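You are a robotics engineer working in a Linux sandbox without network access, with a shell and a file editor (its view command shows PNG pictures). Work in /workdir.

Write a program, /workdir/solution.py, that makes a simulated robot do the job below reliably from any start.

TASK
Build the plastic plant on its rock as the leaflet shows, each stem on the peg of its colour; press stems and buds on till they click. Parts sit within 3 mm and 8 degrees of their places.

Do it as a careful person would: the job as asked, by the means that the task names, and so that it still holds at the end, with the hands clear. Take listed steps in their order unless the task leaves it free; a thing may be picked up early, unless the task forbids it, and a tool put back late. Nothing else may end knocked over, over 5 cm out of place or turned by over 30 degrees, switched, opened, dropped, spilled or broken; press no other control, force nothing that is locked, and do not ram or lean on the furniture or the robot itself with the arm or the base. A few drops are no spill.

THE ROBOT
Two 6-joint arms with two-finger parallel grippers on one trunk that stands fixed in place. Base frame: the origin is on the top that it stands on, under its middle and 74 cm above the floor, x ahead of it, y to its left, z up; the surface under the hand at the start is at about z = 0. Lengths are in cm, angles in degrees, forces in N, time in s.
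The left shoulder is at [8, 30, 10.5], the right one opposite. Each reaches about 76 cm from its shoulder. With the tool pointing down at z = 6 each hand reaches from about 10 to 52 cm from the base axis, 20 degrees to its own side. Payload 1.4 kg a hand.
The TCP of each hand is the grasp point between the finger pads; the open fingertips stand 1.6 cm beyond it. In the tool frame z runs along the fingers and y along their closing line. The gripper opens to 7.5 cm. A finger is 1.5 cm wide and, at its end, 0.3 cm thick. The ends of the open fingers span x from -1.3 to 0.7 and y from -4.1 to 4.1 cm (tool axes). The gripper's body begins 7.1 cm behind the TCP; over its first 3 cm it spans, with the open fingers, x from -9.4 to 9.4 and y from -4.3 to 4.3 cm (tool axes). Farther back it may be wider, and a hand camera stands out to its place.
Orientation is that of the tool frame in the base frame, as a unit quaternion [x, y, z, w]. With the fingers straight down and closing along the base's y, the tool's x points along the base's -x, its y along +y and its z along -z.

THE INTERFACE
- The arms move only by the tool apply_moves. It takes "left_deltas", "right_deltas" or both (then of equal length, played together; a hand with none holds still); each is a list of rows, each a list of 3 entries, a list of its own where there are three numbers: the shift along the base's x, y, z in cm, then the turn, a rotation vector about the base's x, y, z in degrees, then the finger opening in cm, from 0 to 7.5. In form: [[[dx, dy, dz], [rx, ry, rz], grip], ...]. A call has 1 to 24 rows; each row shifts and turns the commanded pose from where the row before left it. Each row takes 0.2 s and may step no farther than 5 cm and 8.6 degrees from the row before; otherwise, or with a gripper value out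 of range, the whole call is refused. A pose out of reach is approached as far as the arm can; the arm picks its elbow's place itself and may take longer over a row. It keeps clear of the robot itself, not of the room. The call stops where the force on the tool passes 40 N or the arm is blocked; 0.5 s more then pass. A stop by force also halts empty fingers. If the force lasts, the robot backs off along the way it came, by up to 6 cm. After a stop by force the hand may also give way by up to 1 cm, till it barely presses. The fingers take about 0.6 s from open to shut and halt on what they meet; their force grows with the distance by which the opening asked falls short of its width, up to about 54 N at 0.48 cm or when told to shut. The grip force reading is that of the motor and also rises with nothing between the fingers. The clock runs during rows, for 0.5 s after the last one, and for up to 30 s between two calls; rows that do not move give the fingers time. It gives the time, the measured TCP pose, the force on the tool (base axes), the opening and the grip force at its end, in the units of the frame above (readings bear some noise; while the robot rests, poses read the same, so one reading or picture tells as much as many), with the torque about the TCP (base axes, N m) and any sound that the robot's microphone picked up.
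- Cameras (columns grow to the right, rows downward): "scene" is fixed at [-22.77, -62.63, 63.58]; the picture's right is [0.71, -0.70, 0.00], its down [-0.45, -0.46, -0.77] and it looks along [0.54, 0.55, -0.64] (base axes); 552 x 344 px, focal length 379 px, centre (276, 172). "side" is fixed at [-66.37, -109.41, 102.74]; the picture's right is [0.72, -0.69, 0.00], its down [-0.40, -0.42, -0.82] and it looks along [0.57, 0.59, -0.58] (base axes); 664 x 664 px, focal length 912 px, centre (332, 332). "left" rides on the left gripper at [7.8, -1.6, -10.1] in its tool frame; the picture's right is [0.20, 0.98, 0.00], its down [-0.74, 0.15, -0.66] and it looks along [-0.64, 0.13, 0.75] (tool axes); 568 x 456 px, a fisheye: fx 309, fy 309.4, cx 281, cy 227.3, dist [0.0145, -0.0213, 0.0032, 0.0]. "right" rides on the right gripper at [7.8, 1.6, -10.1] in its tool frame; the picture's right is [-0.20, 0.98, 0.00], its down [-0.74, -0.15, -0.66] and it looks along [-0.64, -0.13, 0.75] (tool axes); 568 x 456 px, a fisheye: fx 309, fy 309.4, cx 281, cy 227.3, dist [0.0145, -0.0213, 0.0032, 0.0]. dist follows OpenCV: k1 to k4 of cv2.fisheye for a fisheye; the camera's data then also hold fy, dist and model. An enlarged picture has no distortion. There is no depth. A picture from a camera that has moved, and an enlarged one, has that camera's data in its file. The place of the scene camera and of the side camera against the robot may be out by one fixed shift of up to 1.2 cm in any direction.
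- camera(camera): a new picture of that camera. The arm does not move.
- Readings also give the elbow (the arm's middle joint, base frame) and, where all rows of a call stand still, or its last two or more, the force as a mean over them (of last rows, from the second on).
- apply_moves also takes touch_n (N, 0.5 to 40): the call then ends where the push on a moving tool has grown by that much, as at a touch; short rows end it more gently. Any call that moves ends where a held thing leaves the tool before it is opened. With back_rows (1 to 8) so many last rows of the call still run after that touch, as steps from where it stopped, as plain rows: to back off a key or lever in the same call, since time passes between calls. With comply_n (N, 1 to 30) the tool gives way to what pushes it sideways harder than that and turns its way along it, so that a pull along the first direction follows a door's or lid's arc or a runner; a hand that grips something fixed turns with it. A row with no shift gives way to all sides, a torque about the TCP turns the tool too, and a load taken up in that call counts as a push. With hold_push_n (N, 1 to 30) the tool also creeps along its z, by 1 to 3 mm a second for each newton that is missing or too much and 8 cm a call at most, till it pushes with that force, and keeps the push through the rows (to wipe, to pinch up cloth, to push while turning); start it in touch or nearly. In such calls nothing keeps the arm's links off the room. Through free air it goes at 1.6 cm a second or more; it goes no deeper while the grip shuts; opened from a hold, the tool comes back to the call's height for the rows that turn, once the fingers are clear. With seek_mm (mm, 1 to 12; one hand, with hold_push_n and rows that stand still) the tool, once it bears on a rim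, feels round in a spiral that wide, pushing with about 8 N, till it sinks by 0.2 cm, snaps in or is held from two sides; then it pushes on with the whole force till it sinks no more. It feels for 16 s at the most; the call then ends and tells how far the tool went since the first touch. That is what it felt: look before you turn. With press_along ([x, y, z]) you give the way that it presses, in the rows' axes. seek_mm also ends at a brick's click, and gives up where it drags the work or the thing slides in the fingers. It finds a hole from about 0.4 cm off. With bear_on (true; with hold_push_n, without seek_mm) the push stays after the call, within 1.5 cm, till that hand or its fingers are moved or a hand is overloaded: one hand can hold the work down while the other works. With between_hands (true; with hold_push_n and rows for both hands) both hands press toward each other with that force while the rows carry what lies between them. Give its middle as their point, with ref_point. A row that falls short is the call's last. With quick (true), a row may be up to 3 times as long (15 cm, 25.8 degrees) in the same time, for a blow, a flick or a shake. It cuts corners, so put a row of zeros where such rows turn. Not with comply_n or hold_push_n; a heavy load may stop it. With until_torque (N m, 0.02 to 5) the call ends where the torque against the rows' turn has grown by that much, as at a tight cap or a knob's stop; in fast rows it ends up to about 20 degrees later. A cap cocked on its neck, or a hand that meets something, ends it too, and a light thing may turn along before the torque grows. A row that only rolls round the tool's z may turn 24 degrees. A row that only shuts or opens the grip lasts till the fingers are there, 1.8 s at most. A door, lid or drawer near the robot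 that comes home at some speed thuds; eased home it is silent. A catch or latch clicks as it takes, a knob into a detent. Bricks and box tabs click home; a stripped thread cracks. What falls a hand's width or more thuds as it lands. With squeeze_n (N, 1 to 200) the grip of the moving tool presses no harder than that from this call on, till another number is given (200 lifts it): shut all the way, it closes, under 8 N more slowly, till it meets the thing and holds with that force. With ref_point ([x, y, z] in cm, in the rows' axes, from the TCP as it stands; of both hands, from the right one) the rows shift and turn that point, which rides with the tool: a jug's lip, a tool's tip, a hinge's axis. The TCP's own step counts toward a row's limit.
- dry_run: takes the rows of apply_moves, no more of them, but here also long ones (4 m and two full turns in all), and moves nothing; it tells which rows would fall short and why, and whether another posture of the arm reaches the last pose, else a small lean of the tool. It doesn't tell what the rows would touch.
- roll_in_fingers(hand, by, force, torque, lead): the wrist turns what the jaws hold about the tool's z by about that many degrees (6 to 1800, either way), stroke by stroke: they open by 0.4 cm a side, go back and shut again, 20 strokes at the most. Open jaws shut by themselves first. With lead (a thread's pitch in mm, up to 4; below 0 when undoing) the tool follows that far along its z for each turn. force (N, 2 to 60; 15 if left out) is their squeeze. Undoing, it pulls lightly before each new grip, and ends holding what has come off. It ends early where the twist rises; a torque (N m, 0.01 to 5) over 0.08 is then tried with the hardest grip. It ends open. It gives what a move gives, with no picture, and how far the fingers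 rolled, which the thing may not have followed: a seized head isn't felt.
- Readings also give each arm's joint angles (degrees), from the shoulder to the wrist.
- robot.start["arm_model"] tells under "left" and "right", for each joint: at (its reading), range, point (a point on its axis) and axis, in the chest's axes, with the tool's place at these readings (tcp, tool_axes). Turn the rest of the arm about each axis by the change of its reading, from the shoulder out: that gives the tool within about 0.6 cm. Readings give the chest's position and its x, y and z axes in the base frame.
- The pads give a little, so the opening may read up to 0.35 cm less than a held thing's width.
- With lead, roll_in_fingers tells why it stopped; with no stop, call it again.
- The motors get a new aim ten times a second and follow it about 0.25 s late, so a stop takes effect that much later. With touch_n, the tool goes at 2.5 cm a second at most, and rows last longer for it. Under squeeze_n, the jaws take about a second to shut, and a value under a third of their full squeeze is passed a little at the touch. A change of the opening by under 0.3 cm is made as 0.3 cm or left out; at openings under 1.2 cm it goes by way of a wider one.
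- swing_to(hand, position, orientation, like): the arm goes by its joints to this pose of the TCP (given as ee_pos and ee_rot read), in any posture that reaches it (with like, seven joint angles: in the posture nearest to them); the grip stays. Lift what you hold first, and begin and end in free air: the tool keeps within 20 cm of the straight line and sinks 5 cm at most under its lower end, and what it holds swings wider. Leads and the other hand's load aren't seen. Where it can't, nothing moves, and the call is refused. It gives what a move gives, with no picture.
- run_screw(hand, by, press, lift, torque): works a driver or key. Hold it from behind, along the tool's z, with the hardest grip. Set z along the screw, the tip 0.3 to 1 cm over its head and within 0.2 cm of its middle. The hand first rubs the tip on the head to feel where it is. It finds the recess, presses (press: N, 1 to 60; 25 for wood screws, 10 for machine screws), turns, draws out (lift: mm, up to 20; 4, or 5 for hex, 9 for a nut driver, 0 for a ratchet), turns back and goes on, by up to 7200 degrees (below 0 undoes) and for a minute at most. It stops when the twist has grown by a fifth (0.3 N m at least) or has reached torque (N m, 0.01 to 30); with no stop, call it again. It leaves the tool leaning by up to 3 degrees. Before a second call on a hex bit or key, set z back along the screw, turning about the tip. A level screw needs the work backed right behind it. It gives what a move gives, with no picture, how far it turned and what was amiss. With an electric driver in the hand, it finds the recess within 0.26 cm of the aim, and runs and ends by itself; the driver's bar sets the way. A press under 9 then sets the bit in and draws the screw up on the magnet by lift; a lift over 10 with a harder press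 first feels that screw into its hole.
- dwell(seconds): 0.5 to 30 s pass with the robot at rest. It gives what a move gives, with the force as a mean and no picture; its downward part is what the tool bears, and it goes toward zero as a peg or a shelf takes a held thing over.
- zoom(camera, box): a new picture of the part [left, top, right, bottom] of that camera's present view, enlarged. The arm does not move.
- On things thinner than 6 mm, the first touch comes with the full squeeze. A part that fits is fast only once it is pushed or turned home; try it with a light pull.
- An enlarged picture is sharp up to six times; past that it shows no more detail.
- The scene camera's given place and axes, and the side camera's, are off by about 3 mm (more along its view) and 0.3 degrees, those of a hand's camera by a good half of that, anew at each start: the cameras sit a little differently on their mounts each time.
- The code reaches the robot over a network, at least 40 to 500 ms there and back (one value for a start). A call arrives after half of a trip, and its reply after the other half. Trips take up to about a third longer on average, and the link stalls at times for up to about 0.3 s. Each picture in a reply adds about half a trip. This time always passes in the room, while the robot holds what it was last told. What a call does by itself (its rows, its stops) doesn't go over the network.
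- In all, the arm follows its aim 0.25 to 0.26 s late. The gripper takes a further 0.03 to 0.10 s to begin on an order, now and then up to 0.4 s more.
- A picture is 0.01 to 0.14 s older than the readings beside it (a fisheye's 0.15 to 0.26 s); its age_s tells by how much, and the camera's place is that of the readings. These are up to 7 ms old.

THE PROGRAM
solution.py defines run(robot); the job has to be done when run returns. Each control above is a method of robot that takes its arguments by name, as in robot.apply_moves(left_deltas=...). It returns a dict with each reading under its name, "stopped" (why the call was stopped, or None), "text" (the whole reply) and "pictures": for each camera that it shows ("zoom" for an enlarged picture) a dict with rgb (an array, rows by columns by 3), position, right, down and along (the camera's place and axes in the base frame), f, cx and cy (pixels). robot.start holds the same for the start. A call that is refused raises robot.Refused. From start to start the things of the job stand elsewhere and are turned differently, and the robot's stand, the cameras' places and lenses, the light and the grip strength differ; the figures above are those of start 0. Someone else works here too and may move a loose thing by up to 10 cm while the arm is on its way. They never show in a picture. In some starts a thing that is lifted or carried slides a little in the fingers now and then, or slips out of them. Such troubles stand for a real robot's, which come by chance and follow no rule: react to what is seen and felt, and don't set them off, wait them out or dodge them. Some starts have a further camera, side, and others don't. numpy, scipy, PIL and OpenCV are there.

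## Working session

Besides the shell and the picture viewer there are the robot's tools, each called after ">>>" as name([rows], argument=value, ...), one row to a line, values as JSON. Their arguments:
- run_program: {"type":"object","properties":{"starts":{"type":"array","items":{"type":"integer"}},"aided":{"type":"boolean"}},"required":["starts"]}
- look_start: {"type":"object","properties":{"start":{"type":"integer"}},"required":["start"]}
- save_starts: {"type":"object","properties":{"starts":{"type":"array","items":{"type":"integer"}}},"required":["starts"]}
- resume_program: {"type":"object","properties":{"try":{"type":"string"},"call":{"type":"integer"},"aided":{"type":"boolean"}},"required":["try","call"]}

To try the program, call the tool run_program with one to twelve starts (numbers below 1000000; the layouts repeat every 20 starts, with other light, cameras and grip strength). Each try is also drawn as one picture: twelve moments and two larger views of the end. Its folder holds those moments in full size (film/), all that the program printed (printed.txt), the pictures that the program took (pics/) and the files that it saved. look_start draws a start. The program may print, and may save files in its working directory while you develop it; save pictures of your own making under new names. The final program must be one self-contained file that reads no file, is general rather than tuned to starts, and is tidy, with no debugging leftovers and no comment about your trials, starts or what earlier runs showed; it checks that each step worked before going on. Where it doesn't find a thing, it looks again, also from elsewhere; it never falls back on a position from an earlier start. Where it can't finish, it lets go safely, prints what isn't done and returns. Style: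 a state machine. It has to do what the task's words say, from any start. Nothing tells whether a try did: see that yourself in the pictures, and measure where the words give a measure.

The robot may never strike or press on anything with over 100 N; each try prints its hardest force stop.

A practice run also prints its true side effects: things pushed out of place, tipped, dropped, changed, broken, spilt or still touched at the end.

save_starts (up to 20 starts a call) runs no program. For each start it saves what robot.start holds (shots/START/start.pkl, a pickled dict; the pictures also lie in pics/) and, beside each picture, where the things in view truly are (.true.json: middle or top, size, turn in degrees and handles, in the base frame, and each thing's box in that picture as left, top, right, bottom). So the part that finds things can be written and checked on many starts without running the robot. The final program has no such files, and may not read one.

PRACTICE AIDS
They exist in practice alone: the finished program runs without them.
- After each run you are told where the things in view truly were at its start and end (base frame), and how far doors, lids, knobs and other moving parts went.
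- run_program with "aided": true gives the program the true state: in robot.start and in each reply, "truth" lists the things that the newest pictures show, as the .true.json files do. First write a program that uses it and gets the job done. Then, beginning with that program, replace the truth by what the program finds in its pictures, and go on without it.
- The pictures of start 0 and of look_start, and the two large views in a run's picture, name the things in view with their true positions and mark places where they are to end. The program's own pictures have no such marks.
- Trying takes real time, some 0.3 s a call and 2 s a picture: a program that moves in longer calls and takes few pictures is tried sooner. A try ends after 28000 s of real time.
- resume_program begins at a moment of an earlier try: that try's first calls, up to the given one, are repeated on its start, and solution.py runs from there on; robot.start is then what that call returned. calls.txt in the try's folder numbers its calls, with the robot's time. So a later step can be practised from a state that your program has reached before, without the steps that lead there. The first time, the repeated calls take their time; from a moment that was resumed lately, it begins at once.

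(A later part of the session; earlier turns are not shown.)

View /workdir/tmp/m.png

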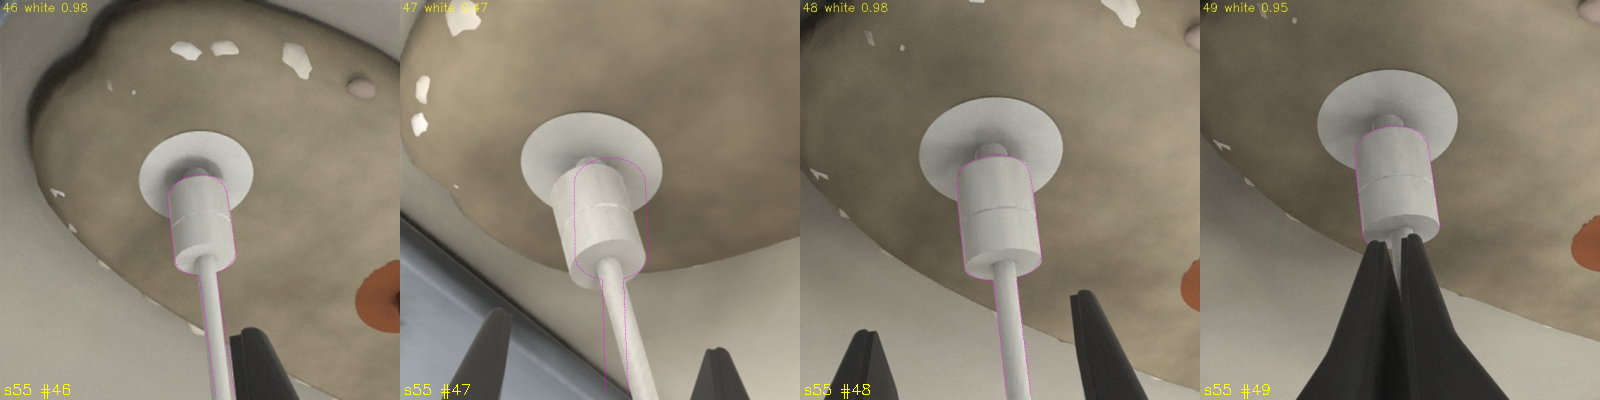

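```bash
cd /workdir; ls; ls dev src; wc -l src/*.py; cat b.sh
```

```text
b.sh
dev
pics
runs
shots
solution.py
src
start0
tmp
dev:
a2.py
a3.py
a4.py
a5.py
a6.py
a7.py
a8.py
b1.py
b2.py
b3.py
b4.py
b5.py
c1.py
c2.py
c3.py
c4.py
dbg.py
dl.py
e1.py
e10.py
e11.py
e12.py
e13.py
e14.py
e15.py
e16.py
e17.py
e18.py
e2.py
e3.py
e4.py
e5.py
e6.py
e7.py
e8.py
e9.py
ed.py
f1.py
f2.py
f3.py
f4.py
f5.py
fake.py
fr.py
fv.py
g1.py
g10.py
g11.py
g2.py
g3.py
g4.py
g5.py
g6.py
g7.py
g8.py
g9.py
h1.py
kin.py
lg.py
m2.py
m3.py
mont.py
mv.py
np1.py
np2.py
np3.py
np4.py
plot.py
q1.py
q10.py
q2.py
q3.py
q4.py
q5.py
q6.py
q7.py
q8.py
q9.py
resume.txt
s1.py
shapes.py
sp.py
st.py
sv.py
t1.py
t2.py
t3.py
t4.py
t5.py
t6.py
t_drop.py
t_guard.py
t_swing.py
v0.py
v1.py
w1.py
x1.py
x2.py
x3.py
x4.py
xlib.py
zs.py

src:
a_head.py
b_vision.py
c_arm.py
d_plan.py
e_find.py
f_job.py
   216 src/a_head.py
   250 src/b_vision.py
   320 src/c_arm.py
   547 src/d_plan.py
   358 src/e_find.py
   510 src/f_job.py
  2201 total
#!/bin/bash
cd /workdir; cat src/a_head.py src/b_vision.py src/c_arm.py src/d_plan.py src/e_find.py "$@" dev/dbg.py > solution.py; python3 -c "import solution"
```

```bash
cd /workdir; cat src/a_head.py src/d_plan.py
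```

```text
"""Builds the plastic plant on its rock.

One hand carries a part while the other one watches from the side. Outline models of the parts
are fitted to both hand cameras' pictures, and the part is steered until its hole is over its
peg or stem. Lengths are in cm, angles in degrees, forces in N.
"""
import heapq
from collections import Counter
from dataclasses import dataclass
from enum import Enum, auto
from functools import lru_cache
from itertools import combinations, islice, product

import cv2
import numpy as np
from scipy.optimize import least_squares
from scipy.spatial import cKDTree
from scipy.spatial.transform import Rotation

# --------------------------------------------------------------------------------------------
# Geometry

UP = np.array([0.0, 0.0, 1.0])
norm = np.linalg.norm


def unit(v):
    return v / (norm(v, axis=-1, keepdims=True) + 1e-12)


def turn(axis, angle):
    """Rotation matrix about the base's x (0), y (1) or z (2)."""
    c, s = np.cos(np.radians(angle)), np.sin(np.radians(angle))
    i, j = (axis + 1) % 3, (axis + 2) % 3
    matrix = np.eye(3)
    matrix[i, i], matrix[i, j], matrix[j, i], matrix[j, j] = c, -s, s, c
    return matrix


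def rotation(vector):
    return Rotation.from_rotvec(vector, degrees=True).as_matrix()


def rotation_vector(matrix):
    return Rotation.from_matrix(matrix).as_rotvec(degrees=True)


def angle_between(a, b):
    return np.degrees(np.arctan2(norm(np.cross(a, b)), a @ b))


def swing(a, b):
    """The shortest rotation that takes direction a to direction b."""
    axis = np.cross(a, b)
    return rotation(unit(axis if norm(axis) > 1e-9 else np.roll(a, 1)) * angle_between(a, b))


def bearing(v):
    return np.degrees(np.arctan2(v[1], v[0]))


def wrap(angle, period=360.0):
    return (angle + period / 2) % period - period / 2


def leaning(yaw, pitch):
    """Tool orientation with the fingers tipped from straight down toward the bearing yaw."""
    return turn(2, yaw) @ turn(1, -pitch) @ np.diag([-1.0, 1.0, -1.0])


class Pose:
    def __init__(self, p, R=None):
        self.p = np.array(p, float)
        self.R = np.eye(3) if R is None else np.array(R, float)

    def __matmul__(self, other):
        if isinstance(other, Pose):
            return Pose(self.R @ other.p + self.p, self.R @ other.R)
        return np.asarray(other, float) @ self.R.T + self.p

    @property
    def axis(self):
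        return self.R[:, 2]

    def inverse(self):
        return Pose(-self.R.T @ self.p, self.R.T)

    def shifted(self, by):
        return Pose(self.p + by, self.R)

    def turned(self, matrix, about=None):
        about = self.p if about is None else about
        return Pose(about + matrix @ (self.p - about), matrix @ self.R)

    @property
    def tilt(self):
        return angle_between(self.axis, UP)

    def along(self, distance):
        return self.p + self.axis * distance


class Shape:
    """A union of convex pieces, each given by its corners."""

    def __init__(self, *pieces):
        self.pieces = pieces
        self.corners = np.concatenate(pieces)
        self.starts = np.cumsum([0] + [len(piece) for piece in pieces])

    def placed(self, pose):
        return Shape(*[pose @ piece for piece in self.pieces])


def lathe(*profile, sides=24):
    """Corners of a convex solid of revolution from (radius, height) pairs."""
    a = np.linspace(0, 2 * np.pi, sides, endpoint=False)
    return np.concatenate([np.c_[r * np.cos(a), r * np.sin(a), np.full(sides, z)]
                           for r, z in profile])


# --------------------------------------------------------------------------------------------
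# The kit. Every part has its origin at the mouth of its hole and its z along the hole.

PLANT = {  # stem colour: its rings from the bottom up, and its bud
    "white": (("green", "red", "yellow"), "orange"),
    "black": (("green", "teal", "teal", "red", "yellow"), "purple"),
    "brown": (("green", "green", "teal", "teal", "red", "yellow"), "pink"),
}
STEPS = [  # (stem, part) in the leaflet's order
    *((stem, stem) for stem in PLANT),
    *((stem, ring) for colour in ("green", "teal", "red", "yellow")
      for stem, (rings, _) in PLANT.items() for ring in rings if ring == colour),
    *((stem, bud) for stem, (_, bud) in PLANT.items())]
PEG_PLACES = {"white": 7.0, "black": -7.0, "brown": 0.0}  # along the rock
STAGGER = 25.0     # turn of each ring's leaves against those under it
HUB_HEIGHT = 1.8   # also that of a stem's socket
HOLE_DEPTH = 0.9
PEG_HEIGHT = 0.95
ROD_RADIUS = 0.2
LEAF_TIPS = 0.78   # their height on the hub
ROCK_TOP = 1.9
TRAY_FLOOR = 0.4
STEM_LENGTH = {stem: HUB_HEIGHT * (1 + len(rings)) + HOLE_DEPTH for stem, (rings, _) in PLANT.items()}
HUES = {"green": (122, 24), "teal": (170, 20), "red": (2, 14), "yellow": (47, 14),
        "purple": (265, 25), "pink": (334, 15), "orange": (24, 12), "brown": (18, 13)}


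def blade(length, width):
    """Flat outline of a leaf that points along x."""
    steps = ((0.0, 0.25), (0.32, 0.8), (0.62, 1.0), (0.86, 0.6), (1.0, 0.07))
    return np.array([[t * length, side * w * width / 2] for t, w in steps for side in (1, -1)])


def ring_shape(count, slope, blades):
    hub = lathe((0.59, 0), (0.635, 0.05), (0.635, HUB_HEIGHT - 0.05), (0.59, HUB_HEIGHT))
    leaves = [np.array([[x + 0.55, y, 0.15 + slope * x + face]
                        for x, y in flat for face in (-0.012, 0.012)]) for flat in blades]
    return Shape(hub, *[leaf @ turn(2, 360 / count * i).T for i in range(count) for leaf in leaves])


def frond():
    blades = [blade(2.33, 0.22)]
    for i, length in enumerate((0.6, 0.74, 0.8, 0.78, 0.69, 0.52)):
        for side in (1, -1):
            blades.append(blade(length, 0.18) @ turn(2, side * 65)[:2, :2].T + [0.53 + 0.278 * i, 0])
    return blades


def rod_piece(bottom, top):
    return lathe((ROD_RADIUS, bottom), (ROD_RADIUS, top - 0.06), (0.14, top), sides=16)


SOCKET = lathe((0.7, 0), (0.7, HUB_HEIGHT))
DISC = lathe((1.35, -0.02), (1.35, 0), sides=40)
PEG = Shape(DISC, lathe((0.3, 0), (0.3, PEG_HEIGHT - 0.11), (0.2, PEG_HEIGHT)))
BUD = Shape(lathe((0.64, 0), (0.64, 1.34)),
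            lathe((0.7, 1.31), (0.88, 1.54), (0.98, 2.01), (0.82, 2.6), (0.39, 3.12)))


@dataclass(eq=False)
class Kind:
    form: str
    colour: str
    shape: Shape
    radius: float       # of the whole part
    height: float
    grip_height: float  # where the fingers take it
    grip_width: float
    period: float = 0.0  # turn after which it looks the same; 0 for round parts

    @property
    def grip_depth(self):
        """How far beyond the TCP the fingers hold it."""
        return 1.0 if self.period else 0.6

    @property
    def opening(self):
        return max(2.6, self.grip_width + 1.3)


def ring_kind(colour, count, slope, blades):
    shape = ring_shape(count, slope, blades)
    return Kind("ring", colour, shape, shape.corners[:, 0].max(), HUB_HEIGHT, 1.6, 1.27, 360 / count)


KINDS = {kind.colour: kind for kind in (
    ring_kind("green", 6, 0.245, [blade(2.52, 1.34)]),
    ring_kind("teal", 6, 0.26, frond()),
    ring_kind("red", 7, 0.32, [blade(1.92, 0.82)]),
    ring_kind("yellow", 8, 0.41, [blade(1.55, 0.54)]),
    *(Kind("bud", bud, BUD, 1.0, 3.15, 2.0, 1.85) for _, bud in PLANT.values()),
    *(Kind("stem", colour, Shape(SOCKET, rod_piece(HUB_HEIGHT, length)), 0.7, length,
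           max(3.6, length - 6.0), 2 * ROD_RADIUS) for colour, length in STEM_LENGTH.items()))}
DISCS = {stem: Kind("disc", stem, Shape(DISC), 1.35, 0, 0, 0) for stem in PLANT}  # under the pegs


# --------------------------------------------------------------------------------------------
# What stands where, and ways between it

FIXED_POSTS = [(0, 0, 6, 70), (6, 30, 4.5, 13), (6, -30, 4.5, 13)]  # trunk and arm bases
CLUTTER_HEIGHT = 8.0   # of whatever stands beside the work
LEAFLET_SLOPE = 0.45
PARKED = (0, 20, 22, 30)
TRAVEL_GAP, WORK_GAP = 2.0, 0.7
ARM_GAP = 2.0          # kept between the arms, beyond those
FINGER_GAP = 0.7       # kept between the hands where both hold one part
HOVER = 1.5
# From the most careful to the boldest: how far beside the work a low hand may go, the room kept
# for a part that sits askew in the fingers, how far the hand may reach in among leaves and rock,
# and whether a fallen part may be pinched anyhow.
LEEWAYS = [(6.5, 0.5, 0, False), (6.5, 0, 0, False), (20, 0.5, 0, False), (20, 0, 0, True),
           (20, 0, 1.2, True)]


@dataclass(eq=False)
class Part:
    kind: Kind
    pose: Pose
    rough: bool = False  # whether it is pinched anyhow, only to be put in a better place

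    @property
    def middle(self):
        return self.pose.along(self.kind.height / 2)

    @property
    def standing(self):
        return self.pose.tilt < (90 if self.kind.form == "ring" else 45)

    @property
    def upturned(self):
        return self.kind.form == "ring" and not self.standing

    @property
    def awkward(self):
        """A fallen ring or stem is taken where it is widest, and has to go to the other hand."""
        return not self.standing and self.kind.form != "bud"

    @property
    def grip_width(self):
        if self.rough:
            return max(2 * self.kind.radius, self.kind.height)
        return 2 * self.kind.radius if self.awkward else self.kind.grip_width

    @property
    def opening(self):
        return max(2.6, self.grip_width + 1.3)

    def spin_to(self, pose):
        """The least turn about the upright that sets its leaves as in this pose; 0 for round parts."""
        period = self.kind.period
        return wrap(bearing(pose.R[:, 0]) - bearing(self.pose.R[:, 0]), period) if period else 0.0

    def posts(self, brush):
        """Upright cylinders (x, y, radius, top) that enclose the part, but for its leaves' ends."""
        lean, radius = norm(self.pose.axis[:2]), self.kind.radius
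        ends = np.linspace(self.kind.height, 0, int(self.kind.height * lean) + 2)
        posts = [(x, y, radius, z + radius * lean) for x, y, z in map(self.pose.along, ends)]
        if brush and self.kind.form == "ring":
            return [(x, y, r, z) for post in posts for x, y, _, top in [post]
                    for r, z in ((1.0, top), (radius - brush / 2, top - brush))]
        return posts


class Scene:
    """What is known of the table."""

    def __init__(self):
        self.loose = []
        self.vacant = []    # flat places that rings were taken from
        self.rock = None    # at the middle peg's foot, x toward the white peg
        self.built = {stem: [] for stem in PLANT}
        self.threaded = None  # a part that is on its stem or peg, but not yet known to be home
        self.bounds = None  # of the work: its back, right and left
        self.verge, _, self.brush, _ = LEEWAYS[0]

    def enclose(self):
        """Widens the bounds of the work to hold the rock and all loose parts."""
        places = np.array([self.rock @ [x, 0, 0] for x in (-9, 9)] + [part.middle for part in self.loose])
        back, right, left = self.bounds or (0, np.inf, -np.inf)
        self.bounds = (max(back, places[:, 0].max() + 3.5), min(right, places[:, 1].min()),
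                       max(left, places[:, 1].max()))

    def free_places(self):
        """Flat places to put a part down: where rings lay, and in front of the rock."""
        return self.vacant + [np.array([self.rock.p[0] - 15, y, 0.0]) for y in (-9, 0, 9)]

    def seat(self, stem, level):
        """Where the part belongs that has so many parts under it."""
        return self.rock @ Pose([PEG_PLACES[stem], 0, HUB_HEIGHT * level], turn(2, STAGGER * (level - 1)))

    def spike(self, stem):
        """The tip that the next part goes on, and the shape that shows under it."""
        level = len(self.built[stem])
        length = STEM_LENGTH[stem] - HUB_HEIGHT * level if level else PEG_HEIGHT
        shape = Shape(rod_piece(0, length)) if level else PEG
        return self.seat(stem, level).shifted(UP * length), shape.placed(Pose(-UP * length))

    def fitted(self, stems=PLANT):
        return [Part(kind, self.seat(stem, level))
                for stem in stems for level, kind in enumerate(self.built[stem])]

    def posts(self, but=None):
        """Upright cylinders round everything but one loose part or one stem of the plant."""
        parts = self.loose + [self.threaded] * (self.threaded is not None and but not in PLANT)
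        parts = [part for part in parts if part is not but]
        parts += self.fitted([stem for stem in PLANT if stem != but])
        posts = FIXED_POSTS + [post for part in parts for post in part.posts(self.brush)]
        if self.rock:
            posts += [(*(self.rock @ [x, 0, 0])[:2], 4.5 - self.brush, ROCK_TOP - self.brush / 2)
                      for x in (-7, -3.5, 0, 3.5, 7)]
        return np.array(posts, float)

    def gaps(self, points, posts):
        """How far each point is from the posts, the leaflet and whatever is beside the work."""
        x, y, z = points.T
        across = np.hypot(x[:, None] - posts[:, 0], y[:, None] - posts[:, 1]) - posts[:, 2]
        gaps = np.maximum(across, z[:, None] - posts[:, 3]).min(1)
        if self.bounds is None:
            return np.minimum(gaps, np.maximum(z - max(STEM_LENGTH.values()) - 1, 24 - x))
        back, right, left = self.bounds
        beside = np.maximum(np.minimum(y - right, left - y) + self.verge, z - CLUTTER_HEIGHT)
        return np.minimum.reduce([gaps, beside, back + LEAFLET_SLOPE * z - x, z + 0.3])


def block(low, high, step):
    """Points on the faces of a box."""
    grid = np.stack(np.meshgrid(*[np.linspace(a, b, int((b - a) / step) + 2)
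                                  for a, b in zip(low, high)]), -1).reshape(-1, 3)
    return grid[((grid == low) | (grid == high)).any(1)]


def backward(tool):
    """The level direction in which the fingers come off an upright rod."""
    return unit(np.cross(UP, tool.R[:, 1]))


def fingers(width):
    """The fingers in the tool's frame."""
    tip = [(0.72, 1.62, 0.32), (-0.58, 1.62, 0.32), (-4.5, -2.8, 1.3), (0.72, -2.8, 1.3)]
    root = tip[2:] + [(-9.4, -5.3, 2.5), (-9.4, -6.0, 2.5), (0.72, -6.0, 2.5)]
    return Shape(*[np.array([[x, side * (width / 2 + thickness * face), z]
                             for x, z, thickness in outline for face in (0, 1)])
                   for side in (1, -1) for outline in (tip, root)])


FINGERTIPS = np.array([[0.72, 0, 1.62], [-0.58, 0, 1.62]])


def palm(width):
    half = max(4.6, width / 2 + 3.2)
    return np.array([-9.9, -half, -10]), np.array([1.5, half, -6])


@lru_cache
def hand_spheres(sign, width):
    """Spheres (x, y, z, radius) in the tool's frame that stand for the hand."""
    edges = [np.linspace(piece[i], piece[i - 2], 6) for piece in fingers(width).pieces
             for i in range(len(piece))]
    camera = block([6.3, 1.6 * sign - 2, -13], [9.6, 1.6 * sign + 2, -8.3], 2.0)
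    groups = ((np.concatenate(edges), 0.0), (block(*palm(width), 2.0), 0.6), (camera, 0.6),
              (np.linspace([6, 0, -12], [0, 0, -14], 4), 1.5),
< truncated lines 383-502 >
...    if path is None:
            raise NoWay("there is no clear way for the %s arm" % arm.side)
        self.rig.move(arm, path)
        self.rig.settle(arm)
        if abs(arm.joints - goal).max() > 1.5:
            self.rig.move(arm, [goal])

    def park(self, arm, outward=0.0):
        goal = arm.posture(-outward, *PARKED[1:])
        if abs(goal - arm.joints).max() > 5:
            self.go(arm, goal)

    def make_room(self, arm, place):
        """Parks the other arm, and farther out if this one is to reach across to a place."""
        self.park(self.rig.other(arm), np.clip(3 * (arm.sign * place[1] - 6), 0, 25))

    def parked(self, arm):
        return arm.posture(*PARKED), 7.5

    def fits(self, arm, tool, width, load=None, but=None, spare=0.0):
        """Joint angles for a pose that is in reach and clear while the other arm is parked."""
        q, other = arm.solve(tool, 3 + 12 * spare), self.parked(self.rig.other(arm))
        if q is not None and self.gauge(arm, width, load, but, other)(q) > WORK_GAP + spare:
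            return q
        return None

    def stand_off(self, arm, tool, width):
        """Joint angles from which a straight way leads to a grasp, clear of the part."""
        room = self.gauge(arm, width, other=self.parked(self.rig.other(arm)))
        for distance, height in ((0, 3.5), (0, 5), (3, 3.5), (6, 2.5), (8, 2.5), (3, 9)):
            q = arm.solve(tool.shifted(backward(tool) * distance + UP * height))
            if q is not None and room(q) > 1.0:
                return q
        return None

    def placings(self, arm, load, stem, liking=0.0):
        """(turn from the arm's own plane, tool pose) that put the load's mouth on the stem's tip."""
        tip, period = self.scene.spike(stem)[0], load.kind.period or 12.0
        tool = tip @ load.pose.inverse()
        askew = wrap(bearing(tool.R[:, 1]) - 90 - bearing(tip.p - arm.base))
        turns = sorted(wrap(askew, period) + period * np.arange(-3, 4), key=lambda a: abs(a - liking))
        return [(angle, tool.turned(turn(2, angle - askew), tip.p)) for angle in turns]

    def placing(self, arm, load, stem, askew=45.0, spare=0.0, variant=0):
        """Joint angles to hover over the stem's tip with and those for the watching arm, or None.

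        Each variant favours other lines of sight.
        """
        width = load.kind.grip_width
        for angle, tool in self.placings(arm, load, stem, (0, 0, 20, -20)[variant % 4]):
            q = self.fits(arm, tool.shifted(UP * HOVER), width, load, stem, spare) if abs(angle) < askew else None
            lens = Lens(arm.picture, tool.shifted(UP * HOVER) @ arm.mount)
            if (q is not None and arm.solve(tool.shifted(UP * (HOVER + 1.5)), 1 + 12 * spare) is not None
                    and lens.shows(lens.project(tool @ load.pose.p - UP), 20 * spare)
                    and self.fits(arm, tool.shifted(-UP * 1.2), width + 1.5, but=stem, spare=min(spare, 0)) is not None):
                watch = self.watch(self.rig.other(arm), stem, q, load, spare, variant)
                if watch is not None:
                    return q, watch
        return None

    def watch(self, eye, stem, carrier_q, load, spare, variant):
        """Joint angles from which the free hand's camera sees the stem's tip across the other's view."""
        carrier, tip = self.rig.other(eye), self.scene.spike(stem)[0].p
        rooms = [self.gauge(eye, 7.5, other=(carrier.raised(carrier_q, height), load.kind.opening, load))
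                 for height in (0, 5, 10)]
        posts = self.scene.posts(stem)
        facing = bearing(carrier.forward(carrier_q).R[:, 1]) - 90
        slopes = (30, 26, 34, 22) if load.kind.period else (15, 20, 10, 26)  # leaves glare when seen flat
        liking = (0, 30, -30)[variant % 3]
        options = [((rank + variant) % 4 + abs(distance - 24) / 3 + abs(aside - liking) / 15, slope, distance, aside)
                   for (rank, slope), distance, aside in product(enumerate(slopes), (24, 27, 30, 33), range(-45, 46, 15))]
        for _, slope, distance, aside in sorted(options):
            yaw = bearing(tip - eye.base) + aside
            camera = tip - turn(2, yaw) @ turn(1, slope) @ [distance, 0, 0]
            R = leaning(yaw, 74 - slope)
            q = eye.solve(Pose(camera - R @ eye.mount.p, R))
            if (q is None or camera[2] < 9.5 or abs(abs(wrap(yaw - facing)) - 90) > 38 - 10 * spare
                    or any(room(q) < TRAVEL_GAP + spare for room in rooms)):
                continue
            sight = np.linspace(camera, tip, 25)[:-2]
            if (self.scene.gaps(sight, posts).min() > 0.8
                    and self.beside(sight, carrier, carrier_q, load.kind.opening) > 0.7 + spare / 2):
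                return q
        return None

    def beside(self, sight, arm, q, width, load=None):
        """How far an arm stays from the points of a line of sight."""
        centres, radii, _ = self.body(arm, q, width, load)
        return (norm(sight[:, None] - centres, axis=-1) - radii).min()

    def hinders(self, arm, watch, stem):
        """Whether the arm, where it is, keeps the other one from its post or from seeing the tip."""
        eye = self.rig.other(arm)
        sight = np.linspace(eye.forward(watch) @ eye.mount.p, self.scene.spike(stem)[0].p, 25)
        return (self.gauge(eye, 7.5)(watch) < TRAVEL_GAP + 1 or self.route(eye, watch) is None
                or self.beside(sight, arm, arm.joints, arm.width, arm.load) < 3.0)

    @staticmethod
    def ways(part, radial):
        """Ways to take a part from the bearing radial: (cost, the tool's orientation,
        the point on the part's axis that the fingers meet, how far beyond the TCP it is)."""
        kind, pose = part.kind, part.pose
        onto = swing(UP, pose.axis)
        if part.rough:
            return [(abs(pitch - 15) / 15 + abs(aside) / 40, leaning(radial + aside, pitch), kind.height / 2, 1.2)
                    for pitch in (15, 0, 30, 45, -15, -30) for aside in range(-120, 121, 12)]
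        if part.standing:
            return [(abs(pitch - 22) / 5 + abs(aside) / 40, onto @ leaning(radial + aside, pitch),
                     kind.grip_height, kind.grip_depth)
                    for pitch in (22, 30, 38, 12, 0, -15, -25, -32) + (50, 58) * bool(kind.period and pose.p[2] > 3)
                    for aside in range(-108, 109, 6)]
        if part.upturned:
            onto = swing(-UP, pose.axis)
            headings = bearing(onto.T @ pose.R[:, 0]) + 90 + np.arange(kind.period / 2, 360, kind.period)
            return [(abs(pitch - 12) / 10 + abs(wrap(heading - radial)) / 40,
                     onto @ leaning(heading, pitch), LEAF_TIPS, 1.1)
                    for pitch in (10, 20, 30, 38, 44, 0, -15, -28) for heading in {*headings % 360, *(headings + 180) % 360}]
        height, best = (kind.grip_height, 42) if kind.form == "bud" else (HUB_HEIGHT / 2, 88)
        return [(abs(abs(pitch) - best) / 20 + 2 * (pitch < 0),
                 onto @ leaning(bearing(pose.axis) + 180 * (pitch < 0), pitch), height, 1.2)
                for pitch in (42, 50, 58, 68, 78, 88, 100, 115, 130, -65, -85, -100, -115)]

    def grasps(self, part):
        """Plans to take a part, the handiest first."""
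        floor = max(0.0, (part.pose @ part.kind.shape.corners)[:, 2].min())
        plans = []
        for arm in self.rig.arms:
            way = (part.pose.p - arm.base)[:2]
            for cost, R, height, depth in self.ways(part, bearing(way)):
                tool = holding(part, R, height, depth)
                tool = tool.shifted(UP * max(0, floor + 0.45 - (tool @ FINGERTIPS)[:, 2].min()))
                if arm.solve(tool) is not None:
                    cost += sum(2.5 + 4 * (np.trace(R.T @ old.R) > 2.9)
                                for tried, old in self.failed if tried is arm and norm(tool.p - old.p) < 2)
                    plans.append(Plan(arm, part, tool, cost + abs(norm(way) - 32) / 10))
        return sorted(plans, key=lambda plan: plan.cost)

    def can_take(self, arm, part, tool):
        return (self.fits(arm, tool, part.opening, but=part) is not None
                and arm.solve(tool.shifted(UP * 3)) is not None
                and self.stand_off(arm, tool, part.opening) is not None)

    def permitted(self, plan):
        """Whether the robot itself allows a grasp, and a little more."""
        arm = plan.arm
        q = arm.solve(plan.tool)
        return self.rig.permits(arm, [arm.posture(q[0], *PARKED[1:]), self.stand_off(arm, plan.tool, plan.part.opening),
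                                      arm.raised(q, -0.5) + np.eye(6)[WRIST_PITCH]])

    def takes(self, part):
        """Those of the grasps that are clear."""
        return (plan for plan in self.grasps(part)
                if self.can_take(plan.arm, part, plan.tool) and self.permitted(plan))

    def direct(self, parts, stem):
        """The best plan that takes one of these parts straight to the stem, or None."""
        def cost(plan):
            askew = abs(self.placings(plan.arm, plan.load, stem)[0][0]) if plan.part.kind.period else 0
            return plan.cost + askew / 15 + norm((self.scene.spike(stem)[0].p - plan.arm.base)[:2]) / 10

        for plan in sorted((plan for part in parts if not part.awkward for plan in self.grasps(part)), key=cost):
            if (self.can_take(plan.arm, plan.part, plan.tool)
                    and self.placing(plan.arm, plan.load, stem, 25.0, self.spare) and self.permitted(plan)):
                return plan
        return None

    def set_downs(self, arm, part, load):
        """Poses in which the arm can put a part down, standing or lying as before, the nearest first."""
        kind, posts = part.kind, self.scene.posts(part)
        axis = UP if part.standing else -UP if part.upturned else unit(part.pose.axis * [1, 1, 0])
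        level = part.pose if part.rough else part.pose.turned(swing(part.pose.axis, axis), part.middle)
        foot = np.r_[part.middle[:2], (level @ kind.shape.corners)[:, 2].min()]
        places = sorted(self.scene.free_places(), key=lambda place: norm(place - foot)) + [foot]
        for place, angle in product(places, (0, 30, -30, 60, -60, 90, -90, 120, -120, 150, -150)):
            pose = level.turned(turn(2, angle), part.middle).shifted(place - foot)
            spine = np.linspace(pose.p, pose.along(kind.height), 8)
            room = self.scene.gaps(np.c_[spine[:, :2], np.full(8, 1.4)], posts).min()
            if room > min(kind.radius + 0.7, 1.5) and self.can_take(arm, part, pose @ load.pose.inverse()):
                yield pose

    def by_table(self, parts, stem):
        """A plan that first puts one of these parts where it can be taken properly, or None."""
        for part in (part for part in parts if not part.awkward):
            for plan in islice(self.takes(part), 3):
                for plan.spot in self.set_downs(plan.arm, part, plan.load):
                    if self.direct([Part(part.kind, plan.spot)], stem):
                        return plan
        return None

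    def by_hands(self, parts, stem):
        """A plan that passes one of these parts to the other hand; or None."""
        for part in (part for part in parts if part.awkward):
            for plan in islice(self.takes(part), 8):
                if self.offer(plan.arm, plan.load, part.grip_width) is not None:
                    plan.passed = True
                    return plan
        return None

    def offer(self, giver, load, width):
        """Joint angles at which a hand holds its load out, top first, so that the other can take it; or None."""
        place, toward = np.array([36.0, -5.0 * giver.sign, 28.0]), np.array([-0.3, giver.sign, 1.0])
        tools = [Pose(place, leaning(bearing(place - giver.base) + aside, pitch) @ turn(2, roll))
                 for aside in (0, 30, -30) for pitch in range(30, 121, 15) for roll in range(-90, 91, 30)]
        best, most = None, 2
        for tool in sorted(tools, key=lambda tool: angle_between((tool @ load.pose).axis, toward))[:25]:
            q = self.fits(giver, tool, width, load, spare=0.5)
            count = 0 if q is None else len(self.receptions(giver, q, width, Part(load.kind, tool @ load.pose)))
            if count > most:
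                best, most = q, count
        return best

    def receptions(self, giver, q, width, part):
        """Plans for the other hand to take a part out of the giver's fingers, the handiest first."""
        taker, kind, onto = self.rig.other(giver), part.kind, swing(UP, part.pose.axis)
        room = self.gauge(taker, kind.opening, other=(q, width))
        height = kind.grip_height if kind.period else max(kind.grip_height, 5.6)
        plans = []
        for pitch, heading in product((22, 30), range(0, 360, 12)):
            plan = Plan(taker, part, holding(part, onto @ leaning(heading, pitch), height, kind.grip_depth))
            grasp, ready = taker.solve(plan.tool, 10.0), taker.solve(plan.ready, 6.0)
            if grasp is not None and ready is not None and room(grasp) > FINGER_GAP - ARM_GAP and room(ready) > 0:
                plan.cost = pitch + abs(grasp[WRIST_ROLL]) / 5 - 10 * min(room(grasp), 0)
                plans.append(plan)
        return sorted(plans, key=lambda plan: plan.cost)

    def by_pinch(self, parts):
        """A plan that only gets one of these parts out of a tight place; or None."""
        for part in (part for part in parts if not part.standing and part.kind.form != "stem"):
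            part.rough = True
            for plan in islice(self.takes(part), 8):
                if any(self.set_downs(plan.arm, part, plan.load)):
                    return plan
            part.rough = False
        return None

    def plan(self, parts, stem):
        for part in parts:
            part.rough = False
        for self.scene.verge, self.spare, self.scene.brush, anyhow in LEEWAYS:
            plan = (self.direct(parts, stem) or self.by_table(parts, stem) or self.by_hands(parts, stem)
                    or anyhow and self.by_pinch(parts))
            if plan:
                return plan
        raise NoWay("no hand can take the part")

    def regrip(self, part, spin):
        """A plan to take hold of a part that sits on its stem and to turn it by so much; or None."""
        self.scene.verge, self.spare, self.scene.brush, _ = LEEWAYS[0]
        return next((plan for plan in self.takes(part)
                     if self.can_take(plan.arm, part, plan.tool.turned(turn(2, spin), part.pose.p))), None)

    def slide(self, arm, stem, most):
        """How far, up to most, the hand can take a ring down its stem."""
        room = self.gauge(arm, arm.load.kind.opening, but=stem)
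        depth = 0.0
        for trial in np.linspace(0, max(0, most), 6)[1:]:
            q = arm.solve(arm.tool.shifted(-UP * trial))
            if q is None or room(q) < 1.2:
                break
            depth = trial
        return depth
```

```bash
cd /workdir; sed -n 160,295p src/d_plan.py; cat dev/q10.py
```

```text
def hand_spheres(sign, width):
    """Spheres (x, y, z, radius) in the tool's frame that stand for the hand."""
    edges = [np.linspace(piece[i], piece[i - 2], 6) for piece in fingers(width).pieces
             for i in range(len(piece))]
    camera = block([6.3, 1.6 * sign - 2, -13], [9.6, 1.6 * sign + 2, -8.3], 2.0)
    groups = ((np.concatenate(edges), 0.0), (block(*palm(width), 2.0), 0.6), (camera, 0.6),
              (np.linspace([6, 0, -12], [0, 0, -14], 4), 1.5),
              (np.linspace([-4.4, 0, -12], [-4.4, 0, -20], 3), 4.0))
    return np.concatenate([np.c_[points, np.full(len(points), radius)] for points, radius in groups])


def holding(part, R, height, depth):
    """The tool's pose that has the part's axis, at this height, so far beyond the TCP."""
    return Pose(part.pose.along(height) - R @ [0.05, 0, depth], R)


@dataclass
class Plan:
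    arm: Arm
    part: Part
    tool: Pose            # the grasp
    cost: float = 0.0
    spot: Pose = None     # where the part is first put down, if it cannot go straight to its stem
    passed: bool = False  # whether it first goes to the other hand

    @property
    def load(self):
        return Part(self.part.kind, self.tool.inverse() @ self.part.pose)

    @property
    def ready(self):
        """The tool's pose drawn back beyond the part's top."""
        pose = self.part.pose
        return self.tool.shifted(pose.axis * (5 + pose.axis @ (pose.along(self.part.kind.height) - self.tool.p)))

    def follow(self, pose):
        """Moves the grasp along to where the part is now seen."""
        before, self.part.pose = self.part.pose, pose
        matrix = swing(before.axis, pose.axis)
        if self.part.upturned:
            spin = wrap(bearing(pose.R.T @ matrix @ before.R[:, 0]), self.part.kind.period)
            matrix = rotation(-spin * pose.axis) @ matrix
        self.tool = self.tool.turned(matrix, before.p).shifted(pose.p - before.p)


class Planner:
    """Checks postures against the scene and finds routes. A load is a Part in the tool's frame."""

    def __init__(self, rig, scene):
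        self.rig, self.scene = rig, scene
        self.spare = 0.0  # room that a plan keeps for a part that sits askew in the fingers
        self.failed = []  # the arms and tool poses of grasps that came to nothing

    @staticmethod
    def body(arm, q, width, load=None):
        """Centres and radii of spheres for the hand, its load and the links; and the hand's count."""
        tool, places, _ = arm.chain(q)
        hand = hand_spheres(arm.sign, round(width))
        points, radii = hand[:, :3], hand[:, 3]
        if load:
            corners = load.kind.shape.corners
            corners = load.pose @ np.r_[corners[::len(corners) // 40], np.linspace(0 * UP, load.kind.height * UP, 8)]
            points, radii = np.r_[points, corners], np.r_[radii, np.zeros(len(corners))]
        links = np.concatenate([np.linspace(places[i + 1], places[i], 6, endpoint=False) for i in (1, 2, 3)])
        return np.r_[tool @ points, np.delete(links, [4, 5], 0)], np.r_[radii, np.full(16, 4.0)], len(hand)

    def gauge(self, arm, width, load=None, but=None, other=None):
        """A function that tells how much room the arm has at given joint angles.

        other: the other arm's (joint angles, finger opening, load), if not as it is now.
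        """
        second = self.rig.other(arm)
        centres, sizes, _ = self.body(second, *(other or (second.joints, second.width, second.load)))
        tree, posts = cKDTree(centres), self.scene.posts(but)

        def room(q):
            points, radii, count = self.body(arm, q, width, load)
            distance, nearest = tree.query(points, distance_upper_bound=14)
            apart = distance - np.r_[sizes, 0][nearest] - ARM_GAP
            upper_arm = np.linspace(*arm.chain(q)[1][1:3], 10)
            own = norm(points[:count, None] - upper_arm, axis=-1).min() - 4.5
            return min((np.minimum(self.scene.gaps(points, posts), apart) - radii).min(), own)
        return room

    def route(self, arm, goal, narrow=0.0):
        """Joint angles to pass on a clear way to the goal, or None.

        So far from its ends (narrow) the way may stay as tight as it is there.
        """
        room = self.gauge(arm, max(arm.opening, arm.width if arm.load else 0), arm.load)
        nodes = [arm.joints, goal]
        ends = [(arm.forward(q).p, min(room(q), TRAVEL_GAP) - 0.4) for q in nodes]
        for q in nodes[:2]:
            nodes += [arm.raised(q, height) for height in (4, 9, 16)]
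            nodes += [arm.posture(q[0], *place) for place in (PARKED[1:], (30, 30, 50))]
            nodes += [arm.solve(arm.forward(q).shifted(backward(arm.forward(q)) * 7 + UP * 3))]
        nodes = [q for i, q in enumerate(nodes) 
                 if i < 2 or (q is not None and (q > JOINT_LIMITS[:, 0] + 3).all())]
        places = [arm.forward(q).p for q in nodes]

        def length(i, j):
            return norm(places[i] - places[j]) + 0.15 * abs(nodes[i] - nodes[j]).sum() + 2

        def clear(i, j):
            for q in np.linspace(nodes[i], nodes[j], int(length(i, j) / 1.5) + 2):
                p = arm.forward(q).p
                if room(q) < min(TRAVEL_GAP, *(gap + 0.15 * max(0, norm(p - end) - narrow)
                                               for end, gap in ends)):
                    return False
            return True

        queue, reached = [(0.0, 0.0, [0])], set()
        while queue:
            _, cost, path = heapq.heappop(queue)
            if path[-1] in reached or (len(path) > 1 and not clear(*path[-2:])):
                continue
            if path[-1] == 1:
                return [nodes[i] for i in path[1:]]
            reached.add(path[-1])
            for i in set(range(len(nodes))) - reached:
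                further = cost + length(path[-1], i)
                heapq.heappush(queue, (further + (i != 1) * length(i, 1), further, path + [i]))
        return None

    def go(self, arm, goal):
        path = None if goal is None else self.route(arm, goal) or self.route(arm, goal, 14.0)
        if path is None:
            raise NoWay("there is no clear way for the %s arm" % arm.side)
        self.rig.move(arm, path)
        self.rig.settle(arm)
        if abs(arm.joints - goal).max() > 1.5:
            self.rig.move(arm, [goal])

    def park(self, arm, outward=0.0):
        goal = arm.posture(-outward, *PARKED[1:])
        if abs(goal - arm.joints).max() > 5:
from fv import *
import sys
j=state(38,46,'choose',55); P=j.planner; P.permitted=lambda p:True
part=[p for p in j.scene.loose if p.kind is j.kind][0]; j.scene.verge=20; j.scene.brush=1.2
print(part.pose.p,part.pose.tilt,bearing(part.pose.axis),j.scene.bounds,j.scene.rock.p)
R=[]
for p in P.grasps(part):
    q=p.arm.solve(p.tool); g=P.gauge(p.arm,part.opening,None,part,P.parked(j.rig.other(p.arm)))(q)
    pts,r,n=P.body(p.arm,q,part.opening); gp=j.scene.gaps(pts,j.scene.posts(part))-r
    R.append((round(g,2),p.arm.side,p.tool.axis,pts[gp.argmin()],p.tool.p,P.stand_off(p.arm,p.tool,part.opening) is not None,P.offer(p.arm,p.load,1.4) is not None))
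for r in sorted(R,key=lambda r:-r[0])[:8]: print(r)
print(len(list(P.takes(part))))
```

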